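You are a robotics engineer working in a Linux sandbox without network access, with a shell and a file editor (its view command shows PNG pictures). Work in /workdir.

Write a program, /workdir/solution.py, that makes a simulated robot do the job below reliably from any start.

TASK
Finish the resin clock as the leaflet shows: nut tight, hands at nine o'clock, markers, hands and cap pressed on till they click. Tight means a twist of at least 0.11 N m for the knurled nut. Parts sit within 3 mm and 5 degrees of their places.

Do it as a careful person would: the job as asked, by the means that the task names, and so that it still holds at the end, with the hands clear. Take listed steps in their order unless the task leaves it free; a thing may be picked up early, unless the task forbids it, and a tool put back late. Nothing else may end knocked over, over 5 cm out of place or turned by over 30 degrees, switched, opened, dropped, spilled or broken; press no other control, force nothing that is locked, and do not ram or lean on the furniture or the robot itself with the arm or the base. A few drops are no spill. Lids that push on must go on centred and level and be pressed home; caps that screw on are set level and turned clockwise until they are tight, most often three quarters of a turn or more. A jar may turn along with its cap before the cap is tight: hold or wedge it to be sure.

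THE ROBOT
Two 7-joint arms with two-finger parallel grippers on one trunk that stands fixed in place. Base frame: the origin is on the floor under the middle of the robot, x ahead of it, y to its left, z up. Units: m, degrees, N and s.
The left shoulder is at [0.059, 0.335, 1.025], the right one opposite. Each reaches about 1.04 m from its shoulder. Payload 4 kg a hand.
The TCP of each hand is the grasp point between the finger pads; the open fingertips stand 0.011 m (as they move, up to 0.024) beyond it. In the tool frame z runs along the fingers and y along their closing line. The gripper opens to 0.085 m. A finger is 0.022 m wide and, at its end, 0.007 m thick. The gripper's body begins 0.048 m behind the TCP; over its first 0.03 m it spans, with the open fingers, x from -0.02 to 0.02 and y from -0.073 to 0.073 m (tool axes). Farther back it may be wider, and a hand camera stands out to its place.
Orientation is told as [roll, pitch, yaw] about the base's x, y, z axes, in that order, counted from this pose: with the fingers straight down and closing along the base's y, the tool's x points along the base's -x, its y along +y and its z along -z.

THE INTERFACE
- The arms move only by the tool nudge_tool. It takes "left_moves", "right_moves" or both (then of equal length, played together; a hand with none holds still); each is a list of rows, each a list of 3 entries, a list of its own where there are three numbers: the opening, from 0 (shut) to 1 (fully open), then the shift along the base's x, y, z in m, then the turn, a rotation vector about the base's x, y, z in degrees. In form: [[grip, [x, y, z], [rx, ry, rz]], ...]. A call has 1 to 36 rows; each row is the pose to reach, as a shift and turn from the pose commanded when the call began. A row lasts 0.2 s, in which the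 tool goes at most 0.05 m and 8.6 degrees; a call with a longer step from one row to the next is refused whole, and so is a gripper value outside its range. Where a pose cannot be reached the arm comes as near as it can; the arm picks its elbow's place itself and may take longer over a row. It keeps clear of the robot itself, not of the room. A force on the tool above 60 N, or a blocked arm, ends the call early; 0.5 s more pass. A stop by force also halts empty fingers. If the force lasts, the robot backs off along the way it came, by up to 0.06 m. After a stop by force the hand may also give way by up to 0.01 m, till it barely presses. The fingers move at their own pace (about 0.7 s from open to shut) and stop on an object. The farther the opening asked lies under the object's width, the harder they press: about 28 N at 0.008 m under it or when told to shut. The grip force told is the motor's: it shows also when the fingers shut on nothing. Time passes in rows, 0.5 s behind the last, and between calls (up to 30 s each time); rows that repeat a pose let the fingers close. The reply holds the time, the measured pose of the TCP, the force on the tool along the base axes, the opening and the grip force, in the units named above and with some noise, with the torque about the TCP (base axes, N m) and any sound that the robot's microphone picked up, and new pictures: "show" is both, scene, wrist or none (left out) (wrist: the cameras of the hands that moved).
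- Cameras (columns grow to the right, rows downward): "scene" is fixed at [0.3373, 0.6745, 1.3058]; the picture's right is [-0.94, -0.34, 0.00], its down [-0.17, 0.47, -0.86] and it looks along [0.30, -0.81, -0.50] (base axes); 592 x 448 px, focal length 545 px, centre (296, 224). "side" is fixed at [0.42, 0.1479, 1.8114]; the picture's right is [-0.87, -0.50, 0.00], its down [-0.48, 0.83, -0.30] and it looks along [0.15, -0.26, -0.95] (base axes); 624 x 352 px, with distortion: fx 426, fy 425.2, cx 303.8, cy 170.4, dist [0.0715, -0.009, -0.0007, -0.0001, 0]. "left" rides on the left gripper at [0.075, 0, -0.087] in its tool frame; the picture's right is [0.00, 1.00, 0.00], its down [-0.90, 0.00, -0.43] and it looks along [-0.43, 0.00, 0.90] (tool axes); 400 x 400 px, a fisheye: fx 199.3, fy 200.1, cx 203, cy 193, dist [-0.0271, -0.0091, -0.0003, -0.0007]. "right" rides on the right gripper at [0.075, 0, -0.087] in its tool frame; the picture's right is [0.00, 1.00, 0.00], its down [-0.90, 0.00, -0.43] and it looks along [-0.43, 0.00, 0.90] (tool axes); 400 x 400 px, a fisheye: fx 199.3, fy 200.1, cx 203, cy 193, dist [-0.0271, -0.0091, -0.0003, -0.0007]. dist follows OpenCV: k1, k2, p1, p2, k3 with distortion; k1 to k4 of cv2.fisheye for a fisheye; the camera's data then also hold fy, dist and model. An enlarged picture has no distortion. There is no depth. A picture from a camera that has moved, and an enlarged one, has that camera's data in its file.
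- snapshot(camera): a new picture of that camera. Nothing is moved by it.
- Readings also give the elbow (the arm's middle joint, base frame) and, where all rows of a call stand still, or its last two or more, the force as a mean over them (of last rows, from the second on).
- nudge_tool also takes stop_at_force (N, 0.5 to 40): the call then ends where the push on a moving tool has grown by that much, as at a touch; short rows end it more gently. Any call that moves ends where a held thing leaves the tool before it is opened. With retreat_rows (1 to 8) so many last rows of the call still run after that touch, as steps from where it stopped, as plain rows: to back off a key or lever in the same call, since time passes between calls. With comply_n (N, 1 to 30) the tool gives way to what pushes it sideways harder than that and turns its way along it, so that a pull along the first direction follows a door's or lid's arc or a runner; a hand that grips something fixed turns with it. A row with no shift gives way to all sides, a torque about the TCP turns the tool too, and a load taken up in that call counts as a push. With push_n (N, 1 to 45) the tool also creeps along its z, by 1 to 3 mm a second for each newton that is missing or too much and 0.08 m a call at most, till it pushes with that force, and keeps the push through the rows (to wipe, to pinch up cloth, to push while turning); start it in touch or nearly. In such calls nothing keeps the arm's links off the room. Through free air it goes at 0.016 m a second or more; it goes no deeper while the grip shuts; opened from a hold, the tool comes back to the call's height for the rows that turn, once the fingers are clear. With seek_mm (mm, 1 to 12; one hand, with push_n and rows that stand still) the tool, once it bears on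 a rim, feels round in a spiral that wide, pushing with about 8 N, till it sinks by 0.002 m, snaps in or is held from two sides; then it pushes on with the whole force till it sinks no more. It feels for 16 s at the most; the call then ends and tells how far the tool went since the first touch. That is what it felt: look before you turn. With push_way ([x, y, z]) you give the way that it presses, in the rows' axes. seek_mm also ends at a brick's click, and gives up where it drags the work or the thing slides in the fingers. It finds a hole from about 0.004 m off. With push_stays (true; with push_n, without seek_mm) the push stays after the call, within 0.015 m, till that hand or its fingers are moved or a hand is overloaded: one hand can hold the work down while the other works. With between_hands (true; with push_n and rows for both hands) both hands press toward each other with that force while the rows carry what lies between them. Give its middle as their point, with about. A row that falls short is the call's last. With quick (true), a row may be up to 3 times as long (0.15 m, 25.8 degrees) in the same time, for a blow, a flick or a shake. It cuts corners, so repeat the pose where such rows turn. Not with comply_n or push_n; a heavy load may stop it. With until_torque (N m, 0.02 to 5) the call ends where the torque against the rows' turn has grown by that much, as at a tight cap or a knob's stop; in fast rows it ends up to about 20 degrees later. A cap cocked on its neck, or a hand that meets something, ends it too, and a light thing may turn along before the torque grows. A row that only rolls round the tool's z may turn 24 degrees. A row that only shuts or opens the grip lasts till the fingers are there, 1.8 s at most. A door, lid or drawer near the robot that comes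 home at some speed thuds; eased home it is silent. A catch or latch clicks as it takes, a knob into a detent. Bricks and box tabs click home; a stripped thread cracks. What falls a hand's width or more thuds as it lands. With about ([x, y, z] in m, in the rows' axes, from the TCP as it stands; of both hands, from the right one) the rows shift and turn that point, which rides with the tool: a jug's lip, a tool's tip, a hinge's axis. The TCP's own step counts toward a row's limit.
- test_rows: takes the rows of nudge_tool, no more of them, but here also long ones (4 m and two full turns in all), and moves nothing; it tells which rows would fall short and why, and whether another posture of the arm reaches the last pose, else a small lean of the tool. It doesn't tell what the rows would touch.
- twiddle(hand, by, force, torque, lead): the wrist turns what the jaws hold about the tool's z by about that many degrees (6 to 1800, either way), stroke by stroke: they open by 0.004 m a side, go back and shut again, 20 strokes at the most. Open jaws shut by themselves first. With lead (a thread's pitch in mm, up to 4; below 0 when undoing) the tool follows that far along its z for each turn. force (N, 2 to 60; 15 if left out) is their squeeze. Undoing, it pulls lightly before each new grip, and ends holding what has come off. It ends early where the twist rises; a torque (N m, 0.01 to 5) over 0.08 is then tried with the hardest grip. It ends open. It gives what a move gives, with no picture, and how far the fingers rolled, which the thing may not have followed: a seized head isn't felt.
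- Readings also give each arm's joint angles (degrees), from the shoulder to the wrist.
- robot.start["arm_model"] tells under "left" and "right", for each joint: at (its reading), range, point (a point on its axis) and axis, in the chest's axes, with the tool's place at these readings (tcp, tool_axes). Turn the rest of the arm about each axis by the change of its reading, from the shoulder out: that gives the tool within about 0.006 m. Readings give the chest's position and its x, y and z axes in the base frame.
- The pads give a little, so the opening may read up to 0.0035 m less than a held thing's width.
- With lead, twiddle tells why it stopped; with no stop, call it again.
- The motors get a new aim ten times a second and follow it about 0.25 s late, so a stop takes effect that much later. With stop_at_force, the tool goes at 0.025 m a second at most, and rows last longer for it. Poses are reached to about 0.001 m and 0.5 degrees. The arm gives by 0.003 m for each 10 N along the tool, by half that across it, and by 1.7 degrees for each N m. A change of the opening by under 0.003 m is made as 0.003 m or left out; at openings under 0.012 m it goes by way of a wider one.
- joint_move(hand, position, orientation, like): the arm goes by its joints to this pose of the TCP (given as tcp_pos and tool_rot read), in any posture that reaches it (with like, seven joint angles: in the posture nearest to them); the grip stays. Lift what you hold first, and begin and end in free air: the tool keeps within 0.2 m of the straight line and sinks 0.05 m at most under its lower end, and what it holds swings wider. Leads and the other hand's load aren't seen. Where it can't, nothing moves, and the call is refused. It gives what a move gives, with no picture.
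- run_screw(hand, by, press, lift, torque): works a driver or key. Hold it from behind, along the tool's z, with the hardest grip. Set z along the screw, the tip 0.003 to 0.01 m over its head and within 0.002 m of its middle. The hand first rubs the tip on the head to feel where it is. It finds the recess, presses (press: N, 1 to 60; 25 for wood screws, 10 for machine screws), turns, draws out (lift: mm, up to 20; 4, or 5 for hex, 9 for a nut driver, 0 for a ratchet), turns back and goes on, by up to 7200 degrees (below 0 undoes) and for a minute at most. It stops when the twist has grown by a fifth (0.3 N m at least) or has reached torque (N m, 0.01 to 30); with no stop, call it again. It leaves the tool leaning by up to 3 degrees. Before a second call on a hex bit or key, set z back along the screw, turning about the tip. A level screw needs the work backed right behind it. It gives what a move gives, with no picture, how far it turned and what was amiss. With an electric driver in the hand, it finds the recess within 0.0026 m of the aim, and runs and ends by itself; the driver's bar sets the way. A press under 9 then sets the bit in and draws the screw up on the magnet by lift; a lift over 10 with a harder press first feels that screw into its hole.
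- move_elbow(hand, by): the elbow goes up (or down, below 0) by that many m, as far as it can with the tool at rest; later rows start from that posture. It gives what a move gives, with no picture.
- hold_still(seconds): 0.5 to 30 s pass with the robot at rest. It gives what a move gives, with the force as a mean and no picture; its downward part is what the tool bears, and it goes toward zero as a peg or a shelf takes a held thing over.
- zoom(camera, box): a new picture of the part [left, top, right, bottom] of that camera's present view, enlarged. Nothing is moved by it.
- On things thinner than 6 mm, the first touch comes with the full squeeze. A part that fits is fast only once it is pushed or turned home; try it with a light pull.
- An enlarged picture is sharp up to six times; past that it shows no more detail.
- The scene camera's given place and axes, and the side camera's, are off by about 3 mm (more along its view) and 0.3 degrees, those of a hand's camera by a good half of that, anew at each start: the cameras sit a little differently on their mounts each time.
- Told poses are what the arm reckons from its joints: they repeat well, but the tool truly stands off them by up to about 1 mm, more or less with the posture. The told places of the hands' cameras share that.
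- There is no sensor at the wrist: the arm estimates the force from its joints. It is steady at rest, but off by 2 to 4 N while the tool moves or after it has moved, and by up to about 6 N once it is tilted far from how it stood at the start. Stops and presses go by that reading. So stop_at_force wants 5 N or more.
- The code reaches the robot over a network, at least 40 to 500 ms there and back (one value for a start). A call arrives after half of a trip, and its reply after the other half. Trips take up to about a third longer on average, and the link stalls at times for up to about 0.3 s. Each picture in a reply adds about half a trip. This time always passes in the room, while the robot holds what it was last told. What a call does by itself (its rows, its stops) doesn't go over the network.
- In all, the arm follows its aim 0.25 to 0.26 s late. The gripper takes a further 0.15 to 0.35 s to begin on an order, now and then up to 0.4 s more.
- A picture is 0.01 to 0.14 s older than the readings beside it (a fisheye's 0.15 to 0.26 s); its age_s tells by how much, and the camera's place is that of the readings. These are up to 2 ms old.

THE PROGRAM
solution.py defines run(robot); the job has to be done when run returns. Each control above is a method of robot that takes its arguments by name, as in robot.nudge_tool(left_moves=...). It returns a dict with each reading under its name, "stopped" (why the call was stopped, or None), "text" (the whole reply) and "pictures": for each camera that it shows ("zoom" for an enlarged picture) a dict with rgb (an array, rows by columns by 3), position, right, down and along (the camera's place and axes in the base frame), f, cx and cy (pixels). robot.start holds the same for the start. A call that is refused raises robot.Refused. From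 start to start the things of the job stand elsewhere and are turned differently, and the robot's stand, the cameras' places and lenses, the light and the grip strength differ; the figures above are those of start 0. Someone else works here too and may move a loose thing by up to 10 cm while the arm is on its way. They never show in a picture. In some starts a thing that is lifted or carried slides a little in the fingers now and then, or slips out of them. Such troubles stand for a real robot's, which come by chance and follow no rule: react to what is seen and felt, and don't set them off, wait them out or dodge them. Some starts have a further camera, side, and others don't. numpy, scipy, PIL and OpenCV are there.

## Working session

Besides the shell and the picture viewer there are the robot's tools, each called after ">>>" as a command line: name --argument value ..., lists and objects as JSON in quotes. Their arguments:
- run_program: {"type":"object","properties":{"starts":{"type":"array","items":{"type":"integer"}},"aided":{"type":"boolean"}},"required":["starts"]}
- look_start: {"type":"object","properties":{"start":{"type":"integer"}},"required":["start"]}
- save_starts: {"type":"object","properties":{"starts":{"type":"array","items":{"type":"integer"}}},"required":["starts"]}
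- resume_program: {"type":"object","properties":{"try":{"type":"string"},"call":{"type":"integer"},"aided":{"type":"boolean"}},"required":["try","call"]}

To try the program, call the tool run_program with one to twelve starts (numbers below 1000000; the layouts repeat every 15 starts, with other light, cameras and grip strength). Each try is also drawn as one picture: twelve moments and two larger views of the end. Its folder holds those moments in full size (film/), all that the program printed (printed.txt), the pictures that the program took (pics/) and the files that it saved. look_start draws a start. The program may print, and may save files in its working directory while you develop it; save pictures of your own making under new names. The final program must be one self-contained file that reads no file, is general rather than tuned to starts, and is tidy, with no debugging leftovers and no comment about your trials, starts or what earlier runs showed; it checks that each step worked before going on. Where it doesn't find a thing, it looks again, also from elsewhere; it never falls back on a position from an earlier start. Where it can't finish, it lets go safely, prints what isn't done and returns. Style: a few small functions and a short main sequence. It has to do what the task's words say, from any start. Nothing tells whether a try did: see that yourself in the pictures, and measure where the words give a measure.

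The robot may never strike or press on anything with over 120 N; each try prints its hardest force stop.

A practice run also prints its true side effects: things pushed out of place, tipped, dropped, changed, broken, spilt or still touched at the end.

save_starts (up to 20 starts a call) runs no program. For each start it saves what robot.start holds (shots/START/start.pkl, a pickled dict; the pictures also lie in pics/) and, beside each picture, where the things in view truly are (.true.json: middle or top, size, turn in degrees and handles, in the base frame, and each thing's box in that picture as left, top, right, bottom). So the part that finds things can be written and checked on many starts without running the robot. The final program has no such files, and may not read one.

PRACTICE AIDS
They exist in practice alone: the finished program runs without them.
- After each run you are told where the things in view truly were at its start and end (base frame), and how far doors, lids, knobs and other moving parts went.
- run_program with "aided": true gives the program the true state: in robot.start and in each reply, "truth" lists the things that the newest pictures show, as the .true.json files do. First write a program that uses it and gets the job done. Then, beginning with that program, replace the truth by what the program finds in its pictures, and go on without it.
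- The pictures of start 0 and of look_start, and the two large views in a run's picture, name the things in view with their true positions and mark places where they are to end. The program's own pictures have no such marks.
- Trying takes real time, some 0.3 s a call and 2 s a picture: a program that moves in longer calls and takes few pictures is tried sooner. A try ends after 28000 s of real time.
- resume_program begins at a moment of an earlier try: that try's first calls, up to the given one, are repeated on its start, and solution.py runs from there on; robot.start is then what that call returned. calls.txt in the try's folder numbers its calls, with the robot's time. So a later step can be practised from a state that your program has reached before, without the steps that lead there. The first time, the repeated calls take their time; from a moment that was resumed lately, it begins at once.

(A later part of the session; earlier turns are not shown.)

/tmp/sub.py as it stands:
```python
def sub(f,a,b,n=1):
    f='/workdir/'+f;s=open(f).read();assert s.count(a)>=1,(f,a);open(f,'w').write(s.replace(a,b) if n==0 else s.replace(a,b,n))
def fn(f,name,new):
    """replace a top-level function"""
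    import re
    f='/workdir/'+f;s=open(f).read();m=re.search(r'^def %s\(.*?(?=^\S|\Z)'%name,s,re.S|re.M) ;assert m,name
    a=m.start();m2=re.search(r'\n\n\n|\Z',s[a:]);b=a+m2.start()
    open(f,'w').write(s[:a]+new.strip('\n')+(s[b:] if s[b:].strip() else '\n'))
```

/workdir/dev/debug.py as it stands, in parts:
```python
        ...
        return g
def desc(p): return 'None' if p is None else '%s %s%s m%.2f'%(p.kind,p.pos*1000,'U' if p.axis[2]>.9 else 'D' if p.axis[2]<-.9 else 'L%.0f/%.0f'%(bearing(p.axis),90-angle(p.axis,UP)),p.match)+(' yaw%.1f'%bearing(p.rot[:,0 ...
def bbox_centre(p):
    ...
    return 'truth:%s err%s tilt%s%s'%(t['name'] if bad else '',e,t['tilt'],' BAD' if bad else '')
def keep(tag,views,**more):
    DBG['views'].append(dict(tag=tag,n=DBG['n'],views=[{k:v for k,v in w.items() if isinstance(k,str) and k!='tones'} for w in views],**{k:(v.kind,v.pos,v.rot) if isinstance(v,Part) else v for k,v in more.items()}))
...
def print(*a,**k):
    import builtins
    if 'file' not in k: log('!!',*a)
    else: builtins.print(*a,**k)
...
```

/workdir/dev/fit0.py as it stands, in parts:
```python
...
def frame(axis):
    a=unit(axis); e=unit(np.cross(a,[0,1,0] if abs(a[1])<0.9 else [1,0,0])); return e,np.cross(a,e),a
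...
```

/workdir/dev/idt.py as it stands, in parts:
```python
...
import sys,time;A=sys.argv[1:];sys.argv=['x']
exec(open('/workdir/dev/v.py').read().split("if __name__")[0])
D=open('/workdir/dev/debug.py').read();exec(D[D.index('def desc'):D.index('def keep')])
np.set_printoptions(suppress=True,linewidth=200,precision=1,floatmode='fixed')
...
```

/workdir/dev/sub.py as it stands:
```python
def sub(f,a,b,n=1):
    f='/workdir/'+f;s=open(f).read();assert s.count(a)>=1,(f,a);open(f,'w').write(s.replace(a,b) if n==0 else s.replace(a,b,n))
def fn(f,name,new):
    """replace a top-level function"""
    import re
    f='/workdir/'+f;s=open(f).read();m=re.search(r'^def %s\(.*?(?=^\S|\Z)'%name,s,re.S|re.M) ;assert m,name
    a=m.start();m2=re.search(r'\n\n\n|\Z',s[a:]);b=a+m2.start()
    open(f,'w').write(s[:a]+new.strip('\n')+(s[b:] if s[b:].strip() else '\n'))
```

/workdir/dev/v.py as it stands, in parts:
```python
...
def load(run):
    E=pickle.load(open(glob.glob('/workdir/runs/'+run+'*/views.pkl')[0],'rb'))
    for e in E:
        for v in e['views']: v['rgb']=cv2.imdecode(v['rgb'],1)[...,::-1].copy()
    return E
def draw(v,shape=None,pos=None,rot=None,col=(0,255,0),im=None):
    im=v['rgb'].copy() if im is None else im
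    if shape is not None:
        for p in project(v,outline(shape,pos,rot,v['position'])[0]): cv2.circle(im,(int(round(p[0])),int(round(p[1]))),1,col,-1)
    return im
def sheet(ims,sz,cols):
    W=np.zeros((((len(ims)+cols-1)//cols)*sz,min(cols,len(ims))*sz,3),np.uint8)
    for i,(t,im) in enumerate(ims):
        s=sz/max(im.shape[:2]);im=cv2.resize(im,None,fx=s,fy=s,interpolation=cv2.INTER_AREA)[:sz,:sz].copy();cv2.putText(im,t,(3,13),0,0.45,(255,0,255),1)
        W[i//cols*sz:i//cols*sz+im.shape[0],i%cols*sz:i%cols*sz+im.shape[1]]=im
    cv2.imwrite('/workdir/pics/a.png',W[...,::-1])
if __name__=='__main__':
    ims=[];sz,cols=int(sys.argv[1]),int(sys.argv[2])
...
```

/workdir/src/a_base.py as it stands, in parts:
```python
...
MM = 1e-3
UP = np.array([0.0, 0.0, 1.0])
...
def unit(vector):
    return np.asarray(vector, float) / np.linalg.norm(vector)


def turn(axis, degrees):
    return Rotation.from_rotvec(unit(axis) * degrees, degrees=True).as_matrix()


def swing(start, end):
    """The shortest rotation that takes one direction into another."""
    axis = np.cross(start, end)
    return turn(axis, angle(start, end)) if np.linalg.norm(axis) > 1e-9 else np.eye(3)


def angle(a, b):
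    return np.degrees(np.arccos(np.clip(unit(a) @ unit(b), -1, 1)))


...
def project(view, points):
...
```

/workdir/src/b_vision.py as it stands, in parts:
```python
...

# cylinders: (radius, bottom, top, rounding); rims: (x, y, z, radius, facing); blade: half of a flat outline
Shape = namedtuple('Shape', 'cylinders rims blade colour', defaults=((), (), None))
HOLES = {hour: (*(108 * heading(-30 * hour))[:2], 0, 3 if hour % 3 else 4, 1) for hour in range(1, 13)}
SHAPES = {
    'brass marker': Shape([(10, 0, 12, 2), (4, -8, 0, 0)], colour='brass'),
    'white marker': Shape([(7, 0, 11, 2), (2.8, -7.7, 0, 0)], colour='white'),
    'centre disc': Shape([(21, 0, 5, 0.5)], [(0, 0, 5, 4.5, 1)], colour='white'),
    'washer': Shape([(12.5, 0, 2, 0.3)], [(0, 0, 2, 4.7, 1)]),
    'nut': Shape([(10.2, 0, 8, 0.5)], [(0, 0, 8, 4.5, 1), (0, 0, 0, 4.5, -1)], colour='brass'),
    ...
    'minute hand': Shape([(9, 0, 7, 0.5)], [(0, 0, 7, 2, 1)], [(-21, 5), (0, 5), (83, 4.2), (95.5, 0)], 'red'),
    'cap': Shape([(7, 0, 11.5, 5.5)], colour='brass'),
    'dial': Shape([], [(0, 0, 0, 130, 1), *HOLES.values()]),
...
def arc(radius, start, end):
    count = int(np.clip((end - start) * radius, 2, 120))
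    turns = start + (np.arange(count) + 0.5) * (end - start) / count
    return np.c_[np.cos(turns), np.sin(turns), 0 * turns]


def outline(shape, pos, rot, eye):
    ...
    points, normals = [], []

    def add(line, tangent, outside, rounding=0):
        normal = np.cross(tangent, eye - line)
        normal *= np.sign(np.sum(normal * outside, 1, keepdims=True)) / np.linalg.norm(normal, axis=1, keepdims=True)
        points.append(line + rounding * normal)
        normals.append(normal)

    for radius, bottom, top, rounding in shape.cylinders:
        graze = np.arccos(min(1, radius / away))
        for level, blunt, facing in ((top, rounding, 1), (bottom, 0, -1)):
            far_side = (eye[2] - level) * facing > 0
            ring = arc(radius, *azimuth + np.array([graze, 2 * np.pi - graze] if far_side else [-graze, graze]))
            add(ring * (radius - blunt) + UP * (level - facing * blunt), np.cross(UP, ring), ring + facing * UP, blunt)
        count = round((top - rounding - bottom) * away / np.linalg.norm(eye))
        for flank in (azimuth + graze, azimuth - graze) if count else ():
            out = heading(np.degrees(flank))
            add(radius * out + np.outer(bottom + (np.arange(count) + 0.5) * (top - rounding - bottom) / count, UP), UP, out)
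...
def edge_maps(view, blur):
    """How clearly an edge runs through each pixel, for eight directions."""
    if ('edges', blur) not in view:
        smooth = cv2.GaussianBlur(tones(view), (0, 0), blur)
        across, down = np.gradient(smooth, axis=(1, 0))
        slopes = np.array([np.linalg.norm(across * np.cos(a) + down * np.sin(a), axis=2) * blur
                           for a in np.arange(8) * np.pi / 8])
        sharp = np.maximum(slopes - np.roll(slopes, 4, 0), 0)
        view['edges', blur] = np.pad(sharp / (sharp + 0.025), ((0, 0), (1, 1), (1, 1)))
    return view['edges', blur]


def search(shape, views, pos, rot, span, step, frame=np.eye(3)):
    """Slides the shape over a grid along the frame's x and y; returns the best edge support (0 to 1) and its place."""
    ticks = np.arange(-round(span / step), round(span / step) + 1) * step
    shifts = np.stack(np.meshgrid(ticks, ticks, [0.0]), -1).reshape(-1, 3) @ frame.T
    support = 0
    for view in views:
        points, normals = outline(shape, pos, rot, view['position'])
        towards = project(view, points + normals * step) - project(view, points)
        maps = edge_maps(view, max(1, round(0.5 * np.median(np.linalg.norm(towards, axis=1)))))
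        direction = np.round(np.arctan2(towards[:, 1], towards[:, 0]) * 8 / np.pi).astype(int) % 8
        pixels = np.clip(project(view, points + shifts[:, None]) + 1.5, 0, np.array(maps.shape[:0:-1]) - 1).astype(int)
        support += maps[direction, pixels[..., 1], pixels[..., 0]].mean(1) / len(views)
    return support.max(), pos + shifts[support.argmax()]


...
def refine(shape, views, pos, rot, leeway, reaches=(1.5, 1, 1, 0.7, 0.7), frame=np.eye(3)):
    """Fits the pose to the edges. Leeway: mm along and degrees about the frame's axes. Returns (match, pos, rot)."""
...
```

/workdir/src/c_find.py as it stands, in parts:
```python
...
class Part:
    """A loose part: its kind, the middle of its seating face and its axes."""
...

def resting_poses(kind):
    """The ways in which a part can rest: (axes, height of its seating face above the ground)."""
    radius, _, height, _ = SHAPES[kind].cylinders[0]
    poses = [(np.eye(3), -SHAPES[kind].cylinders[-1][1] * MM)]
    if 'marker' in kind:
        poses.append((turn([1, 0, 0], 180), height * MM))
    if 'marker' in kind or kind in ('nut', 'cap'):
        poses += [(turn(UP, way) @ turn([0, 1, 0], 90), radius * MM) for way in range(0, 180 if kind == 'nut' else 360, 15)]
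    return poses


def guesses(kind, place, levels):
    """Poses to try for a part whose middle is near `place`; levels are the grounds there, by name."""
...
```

```bash
cd /workdir && for s in 4 8 12; do echo "start $s"; grep -E "press|snap|dial now|twiddle" runs/025_start$s/log.txt | sed -E 's/^[0-9]+\/[0-9]+ +//; s/~ nudge_tool heard: snap.*/S/; s/excess //; s/clicked/c/; s/press/p/; s/~ twiddle fingers rolled:/T/; s/\| strokes.*rose.*/rose/; s/\| strokes.*//' | head -60 | tr '\n' '|' ; echo; done; sed -n '/== step hour/,/== step cap/p' runs/025_start8/log.txt | cut -c1-180
```

```text
start 4
p 0 2.4 |p 0 0.7 |S|p 26 -0.4 c|S|p 26 -0.9 c|S|p 26 -0.4 c|S|p 26 0.7 c|S|p 26 0.5 c|S|p 26 0.3 c|S|p 26 -1.0 c|S|p 26 -1.3 c|S|p 26 0.5 c|S|p 26 -0.5 c|S|p 26 -1.0 c|S|p 26 -1.5 c|p 0 1.0 |p 0 0.7 |T 890.0 |T 880.0 |T 379.0 rose|T 2.0 rose|T 2.0 rose|p 0 -0.8 c|dial now [729.5 -79.3 773.1] yaw 0.1|S|p 26 -0.5 c|S|p 26 -0.3 c|
start 8
p 0 1.7 |p 0 1.9 |S|p 26 0.4 c|S|p 26 0.2 c|S|p 26 0.3 c|S|p 26 0.3 c|S|p 26 -0.3 c|S|p 26 -0.1 c|S|p 26 0.0 c|S|p 26 0.0 c|S|p 26 -0.1 c|S|p 26 -0.1 c|S|p 26 -0.0 c|S|p 26 -0.1 c|p 0 0.3 |p 0 -0.1 |T 890.0 |T 890.0 |T 378.0 rose|T 1.0 rose|T 2.0 rose|p 0 0.2 c|dial now [ 730.0 -130.2  773.6] yaw -0.2|S|p 26 0.6 c|S|p 26 0.8 c|S|p 26 -0.3 c|
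start 12
p 0 1.0 |p 0 1.0 |S|p 26 -0.1 c|S|p 26 0.1 c|S|p 26 -0.2 c|
703/1659 == step hour hand 1
703/1659 pick right hour hand [ 704.3 -352.8  761.1]U m0.69 yaw-90.2 twist -90 lean 24 open 28 
706/1669   relocate hour hand [ 704.8 -352.7  761.2]U m0.73 yaw-90.2 shift [0.5 0.1 0.0] turn 0.0 truth: err[-0.3 -1.2  1.9] tilt0
709/1676   take right off [ 0.3  0.1 -0.6] w18.1 F [0.0 1.7 1.4]
715/1690   seat [ 730.7 -130.8  773.7] shift [ 0.7 -0.6  0.0] m0.60
716/1690   relocate hour hand [ 702.9 -152.4  817.9]U m0.63 yaw90.3 shift [-0.0  0.5  0.2] turn 0.2 truth: err[-0.2  0.1  0.4] tilt1
720/1700   mate tries 1 at [-0.4  0.3 18.2] lean 24
729/1720     ~ nudge_tool heard: snap
731/1723   press 26 excess 0.6 clicked
734/1727   relocate hour hand [ 729.8 -130.7  789.2]U m0.62 yaw88.8 shift [-0.4 -0.2  0.0] turn 0.0 truth: err[ 0.3 -0.2 -0.3] tilt0
734/1727 == step minute hand 1
734/1727 pick right minute hand [ 769.5 -352.6  760.9]U m0.74 yaw-90.2 twist -90 lean 15 open 28 
737/1735   relocate minute hand [ 769.9 -352.6  760.8]U m0.77 yaw-90.1 shift [ 0.5  0.0 -0.1] turn 0.0 truth:none
740/1742   take right off [ 0.5  0.4 -0.4] w18.1 F [0.9 0.7 0.6]
745/1752   seat [ 729.8 -131.0  773.6] shift [-0.2 -0.9  0.0] m0.78
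746/1752   relocate minute hand [ 706.4 -103.4  818.0]U m0.47 yaw0.3 shift [ 0.3 -0.1 -0.0] turn 0.2 truth:none
750/1761   mate tries 1 at [ 0.1  0.3 25.2] lean 16
757/1776     ~ nudge_tool heard: snap
759/1779   press 26 excess 0.8 clicked
761/1781   relocate minute hand [ 730.0 -130.6  796.7]U m0.64 yaw0.3 shift [0.1 0.1 0.0] turn 0.0 truth:knurled nut err[-0.0 -0.6 15.2] tilt0 BAD
761/1781 == step cap 1
```

```bash
cd /workdir && python3 dev/v.py 300 6 025_start12 262 025_start4 138 849 867 868 955 025_start8 138
```

```text
(no output)
```

View /workdir/pics/a.png

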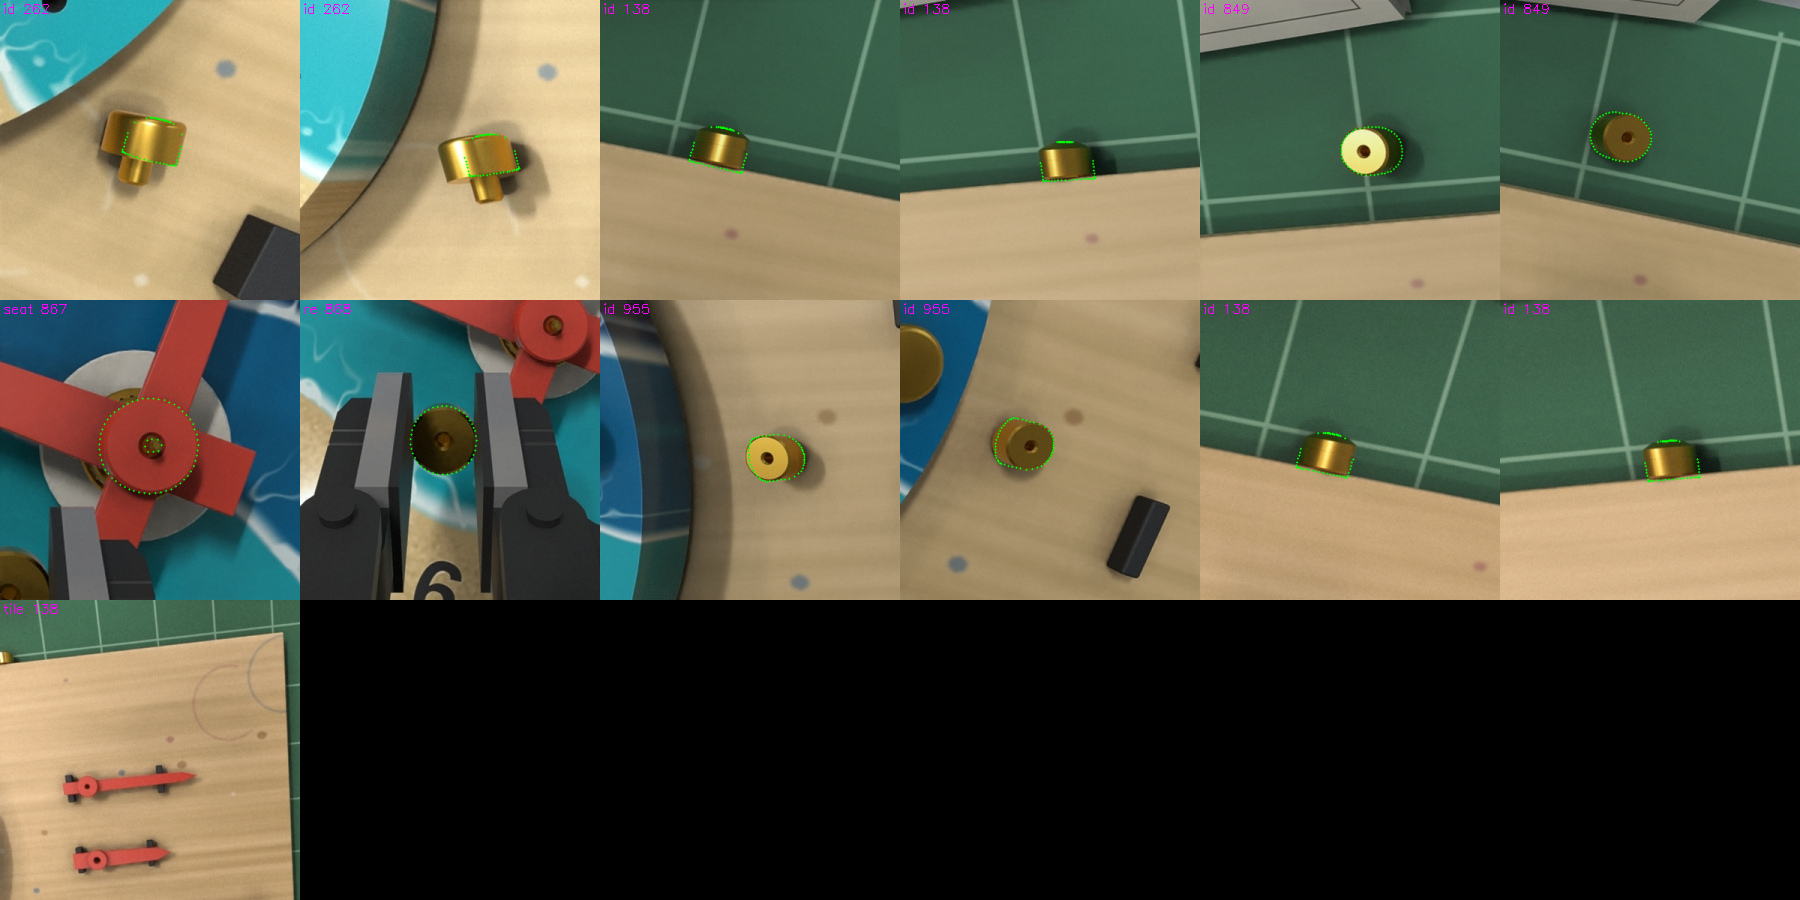

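```bash
cd /workdir && python3 - <<'EOF'
exec(open('/workdir/dev/sub.py').read())
sub('src/b_vision.py','''# cylinders: (radius, bottom, top, rounding); rims: (x, y, z, radius, facing); blade: half of a flat outline
Shape = namedtuple('Shape', 'cylinders rims blade colour', defaults=((), (), None))''','''# cylinders: (radius, bottom, top, rounding); rims: (x, y, z, radius, facing); blade: half of a flat outline;
# dome: how much of the cylinder's top is domed
Shape = namedtuple('Shape', 'cylinders rims blade colour dome', defaults=((), (), None, 0))''')
sub('src/b_vision.py',"Shape([(7, 0, 11.5, 5.5)], colour='brass')","Shape([(7, 0, 11, 0.3)], [(0, 0, 0, 1.7, -1)], colour='brass', dome=3)")
sub('src/b_vision.py','''    for radius, bottom, top, rounding in shape.cylinders:
        graze =''','''    cylinders = [(radius, bottom, top - shape.dome, rounding) for radius, bottom, top, rounding in shape.cylinders]
    for radius, bottom, top, rounding in cylinders:
        if shape.dome:
            ball = (radius ** 2 + shape.dome ** 2) / (2 * shape.dome)
            ring = arc(ball, 0, 2 * np.pi) @ swing(UP, unit(eye)).T
            ring = ring[ring[:, 2] > 1 - shape.dome / ball]
            add(ring * ball + UP * (top + shape.dome - ball), np.cross(eye, ring), ring)
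        graze =''')
sub('src/b_vision.py','''    for radius, bottom, top, rounding in shape.cylinders:
        seen &=''','''    for radius, bottom, top, rounding in cylinders:
        seen &=''')
sub('src/b_vision.py','''    shifts = np.stack(np.meshgrid(ticks, ticks, [0.0]), -1).reshape(-1, 3) @ frame.T
    support = 0
''','''    shifts = np.stack(np.meshgrid(ticks, ticks, [0.0]), -1).reshape(-1, 3) @ frame.T
    support = np.zeros(len(shifts))
''')
sub('src/b_vision.py','''        pixels = np.clip(project(view, points + shifts[:, None]) + 1.5, 0, np.array(maps.shape[:0:-1]) - 1).astype(int)
        support += maps[direction, pixels[..., 1], pixels[..., 0]].mean(1) / len(views)
''','''        for batch in np.array_split(np.arange(len(shifts)), len(shifts) * len(points) // 20000 + 1):
            pixels = project(view, points + shifts[batch, None]) + 1.5
            pixels = np.clip(pixels, 0, np.array(maps.shape[:0:-1]) - 1).astype(int)
            support[batch] += maps[direction, pixels[..., 1], pixels[..., 0]].mean(1) / len(views)
''')
sub('src/b_vision.py','''        slopes = np.array([np.linalg.norm(across * np.cos(a) + down * np.sin(a), axis=2) * blur
                           for a in np.arange(8) * np.pi / 8])''','''        slopes = np.array([np.linalg.norm(across * np.cos(a) + down * np.sin(a), axis=2) * blur
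                           for a in np.arange(8, dtype=np.float32) * np.pi / 8])''')
fn('src/c_find.py','resting_poses','''
def resting_poses(kind):
    """The ways in which a part can rest: (axes, height of its seating face above the ground)."""
    radius, _, height, _ = SHAPES[kind].cylinders[0]
    poses = [(np.eye(3), -SHAPES[kind].cylinders[-1][1] * MM)]
    if 'marker' in kind or kind == 'cap':
        poses.append((turn([1, 0, 0], 180), height * MM))
    if 'marker' in kind or kind in ('nut', 'cap'):
        ways = range(-90, 90 if kind == 'nut' else 270, 15)
        poses += [(turn(UP, way) @ turn([0, 1, 0], 90), radius * MM) for way in ways]
    return poses
''')
EOF
cat > /tmp/cap.py <<'EOF'
import sys;sys.argv=['x']
exec(open('/workdir/dev/v.py').read().split("if __name__")[0])
D=open('/workdir/dev/debug.py').read();exec(D[D.index('def desc'):D.index('def keep')])
np.set_printoptions(suppress=True,linewidth=200,precision=1,floatmode='fixed')
cases=[]
for r in('025_start4','025_start8','025_start12','022_start7','022_start0','022_start9','019_start1'):
    cases+=[(r,e) for e in load(r) if e['tag']=='id' and e['part'] and e['part'][0]=='cap']
print(len(cases))
ims=[]
for r,e in cases:
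    views=e['views'];R=[]
    for kind in('cap','brass marker','nut'):
        shape=SHAPES[kind]
        found = [(*search(shape, views, pos, rot, 9*MM + shape.cylinders[0][0] * MM / 3, MM), rot) for pos, rot in guesses(kind,e['place'],e['levels'])]
        for s, pos, rot in sorted(found, key=lambda hit: -hit[0])[:4]:
            spin = 8 if shape.blade or abs(rot[2, 2]) < 0.5 else 0.01
            m, pos, rot = refine(shape, views, pos, rot, (3, 3, .7, 1, 1, spin))
            ms=[refine(shape,[v],pos,rot,(.3,.3,.01,.01,.01,.01),(0.8,0.7))[0] for v in views]
            R.append(Part(kind,pos,rot,np.prod([s]+ms)**(1/3)))
    R.sort(key=lambda p:-p.match);b=R[0]
    alt=[p for p in R if p.kind!=b.kind or angle(p.axis,b.axis)>30][0]
    print(r[-7:],e['n'],desc(b),'| alt',desc(alt))
    v=views[0];c=project(v,b.middle).astype(int).clip(70,330);ims.append(('%s %d'%(r[-2:],e['n']),draw(v,b.shape,b.pos,b.rot)[c[1]-70:c[1]+70,c[0]-70:c[0]+70]))
sheet(ims[:40],200,8)
EOF
OMP_NUM_THREADS=1 python3 /tmp/cap.py
```

```text
48
_start4 138 nut [ 879.8 -296.8  760.6]L-1/-1 m0.79 | alt cap [ 879.8 -295.0  757.4]L-1/-1 m0.68
_start4 849 cap [ 900.2 -280.8  740.3]U m0.83 | alt cap [ 900.2 -280.7  748.2]D m0.77
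_start4 955 cap [ 720.0 -239.1  753.1]U m0.82 | alt cap [ 720.1 -239.1  761.0]D m0.80
_start4 959 cap [ 719.9 -239.0  753.2]U m0.82 | alt cap [ 720.0 -239.0  761.1]D m0.81
_start4 976 cap [ 725.7 -236.9  761.2]D m0.79 | alt cap [ 725.7 -236.9  753.3]U m0.79
_start4 993 cap [ 723.6 -238.1  753.0]U m0.81 | alt cap [ 723.6 -238.1  760.9]D m0.79
_start4 1099 cap [ 738.4 -239.2  753.1]U m0.82 | alt cap [ 738.4 -239.2  761.0]D m0.80
_start4 1103 cap [ 738.4 -239.2  753.2]U m0.83 | alt cap [ 738.5 -239.1  761.1]D m0.81
_start4 1120 cap [ 744.4 -238.3  753.1]U m0.81 | alt cap [ 744.5 -238.3  761.0]D m0.80
_start4 1137 cap [ 744.6 -237.4  761.1]D m0.81 | alt cap [ 744.5 -237.4  753.2]U m0.81
_start4 1152 cap [ 744.5 -231.2  753.0]U m0.82 | alt cap [ 744.5 -231.1  760.9]D m0.79
_start4 1258 cap [ 740.4 -238.9  753.4]U m0.80 | alt cap [ 740.4 -238.8  761.3]D m0.79
_start4 1262 cap [ 740.3 -238.8  753.1]U m0.82 | alt cap [ 740.3 -238.8  760.9]D m0.79
_start4 1279 cap [ 743.9 -238.6  753.2]U m0.81 | alt cap [ 744.0 -238.6  761.1]D m0.80
_start4 1296 cap [ 745.3 -238.9  752.9]U m0.82 | alt cap [ 745.3 -238.8  760.8]D m0.79
_start4 1313 cap [ 754.8 -238.5  752.9]U m0.78 | alt cap [ 754.8 -238.5  760.8]D m0.78
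_start4 1330 cap [ 754.3 -237.8  752.9]U m0.81 | alt cap [ 754.4 -237.8  760.8]D m0.79
_start4 1334 cap [ 754.7 -238.0  752.7]U m0.81 | alt cap [ 754.7 -238.0  760.7]D m0.79
_start4 1440 cap [ 739.1 -238.9  752.6]U m0.83 | alt cap [ 739.2 -238.8  760.5]D m0.77
_start4 1444 cap [ 739.1 -239.1  752.8]U m0.81 | alt cap [ 739.1 -239.1  760.8]D m0.77
_start4 1550 cap [ 740.3 -239.3  753.0]U m0.84 | alt cap [ 740.4 -239.3  760.9]D m0.81
_start4 1554 cap [ 740.3 -239.3  753.2]U m0.83 | alt cap [ 740.4 -239.3  761.0]D m0.82
_start4 1571 cap [ 743.9 -238.7  752.6]U m0.83 | alt cap [ 744.0 -238.7  760.5]D m0.77
_start4 1677 cap [ 740.0 -238.9  753.1]U m0.81 | alt cap [ 740.1 -238.9  761.1]D m0.79
_start8 138 nut [ 880.0 -305.2  760.3]L0/-0 m0.77 | alt cap [ 879.8 -296.4  757.6]L1/-2 m0.63
_start8 773 nut [ 880.3 -307.6  749.6]L-1/2 m0.67 | alt cap [ 879.9 -302.8  747.0]L1/-2 m0.59
_start8 784 cap [ 898.0 -306.7  749.9]D m0.81 | alt cap [ 898.0 -306.8  742.0]U m0.80
_start8 801 cap [ 770.4 -290.8  761.9]D m0.80 | alt cap [ 770.4 -290.8  754.0]U m0.79
_start8 818 cap [ 776.0 -289.2  762.2]D m0.80 | alt cap [ 775.9 -289.2  754.3]U m0.78
_start8 822 cap [ 776.4 -289.0  762.7]D m0.79 | alt cap [ 775.9 -292.4  758.8]L85/-0 m0.62
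_start8 839 cap [ 777.0 -291.2  761.8]D m0.81 | alt cap [ 776.9 -291.2  753.9]U m0.80
_start8 856 cap [ 774.0 -290.6  761.9]D m0.81 | alt cap [ 774.0 -290.7  754.0]U m0.80
_start8 873 cap [ 776.5 -290.5  753.9]U m0.79 | alt cap [ 776.6 -290.5  761.8]D m0.79
_start8 890 cap [ 775.7 -289.7  762.0]D m0.81 | alt cap [ 775.8 -293.2  758.1]L91/-0 m0.61
_start8 894 cap [ 775.7 -289.7  761.9]D m0.81 | alt cap [ 775.6 -289.8  754.0]U m0.79
_start8 911 cap [ 775.6 -290.1  762.1]D m0.82 | alt cap [ 775.9 -293.5  758.2]L94/-0 m0.60
_start8 928 cap [ 775.8 -290.4  761.9]D m0.81 | alt cap [ 775.8 -290.4  754.0]U m0.80
_start8 945 cap [ 775.4 -289.7  753.6]U m0.80 | alt cap [ 775.5 -289.7  761.4]D m0.78
_start8 962 cap [ 775.2 -289.7  761.6]D m0.80 | alt cap [ 775.1 -289.7  753.7]U m0.80
_start8 966 cap [ 774.9 -289.7  762.0]D m0.81 | alt cap [ 774.9 -289.7  754.1]U m0.79
_start8 983 cap [ 759.7 -288.6  758.8]L0/0 m0.65 | alt cap [ 762.9 -284.7  759.2]L-92/-0 m0.61
_start8 1000 cap [ 754.9 -290.5  752.5]U m0.84 | alt cap [ 754.3 -294.8  757.7]L80/-1 m0.54
start12 138 cap [ 855.8 -272.7  752.4]U m0.81 | alt cap [ 852.9 -276.2  757.1]L56/-1 m0.51
start12 262 brass marker [ 645.7 -219.8  761.2]L11/-2 m0.63 | alt cap [ 650.7 -220.6  758.4]L95/0 m0.55
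_start7 138 cap [ 862.9 -380.4  752.1]U m0.83 | alt cap [ 866.2 -384.6  759.2]L145/-1 m0.51
_start0 138 cap [ 842.3 -289.0  752.3]U m0.83 | alt cap [ 842.7 -283.2  759.7]L-94/-1 m0.50
_start9 138 cap [ 864.0 -271.9  752.8]U m0.81 | alt cap [ 864.1 -271.8  760.7]D m0.69
_start1 138 cap [ 848.7 -307.3  752.3]U m0.83 | alt cap [ 852.7 -311.0  759.3]L153/-0 m0.47
```

View /workdir/pics/a.png

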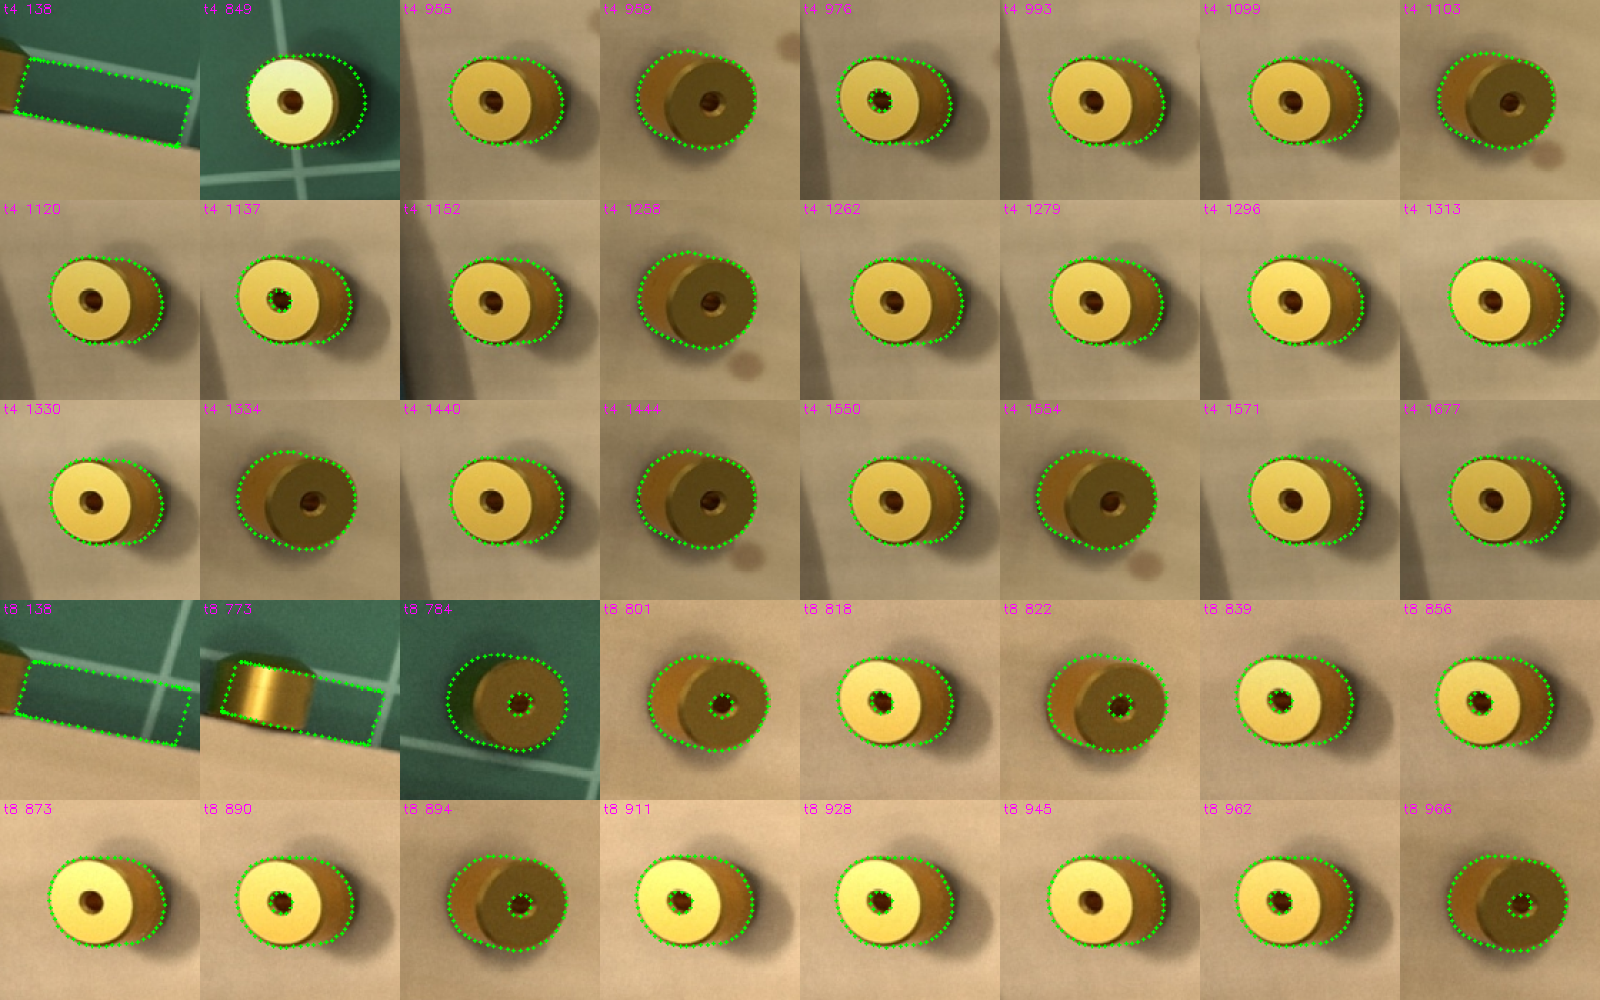

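```bash
cd /workdir && wc -l src/*.py dev/*.py && cat build.sh
```

```text
   249 src/a_base.py
   188 src/b_vision.py
   198 src/c_find.py
   207 src/d_bench.py
   115 src/e_plan.py
   236 src/f_skills.py
   200 src/g_run.py
    47 dev/cal.py
    38 dev/cal2.py
    49 dev/cal3.py
    16 dev/cal4.py
    10 dev/cal5.py
   119 dev/debug.py
     9 dev/e.py
    90 dev/fit0.py
    20 dev/idt.py
     8 dev/lay.py
    87 dev/lib0.py
    22 dev/m.py
    11 dev/s.py
    11 dev/show.py
     8 dev/sub.py
    37 dev/t.py
    31 dev/u2.py
    30 dev/util.py
    33 dev/v.py
    40 dev/x.py
  2109 total
#!/bin/sh
# ./build.sh -> final; ./build.sh d [extra] -> with debug layer
cd /workdir
if [ "$1" = d ]; then cat src/*.py dev/debug.py $2 > solution.py; else cat src/*.py > solution.py; fi
python3 -m py_compile solution.py && wc -l solution.py
```

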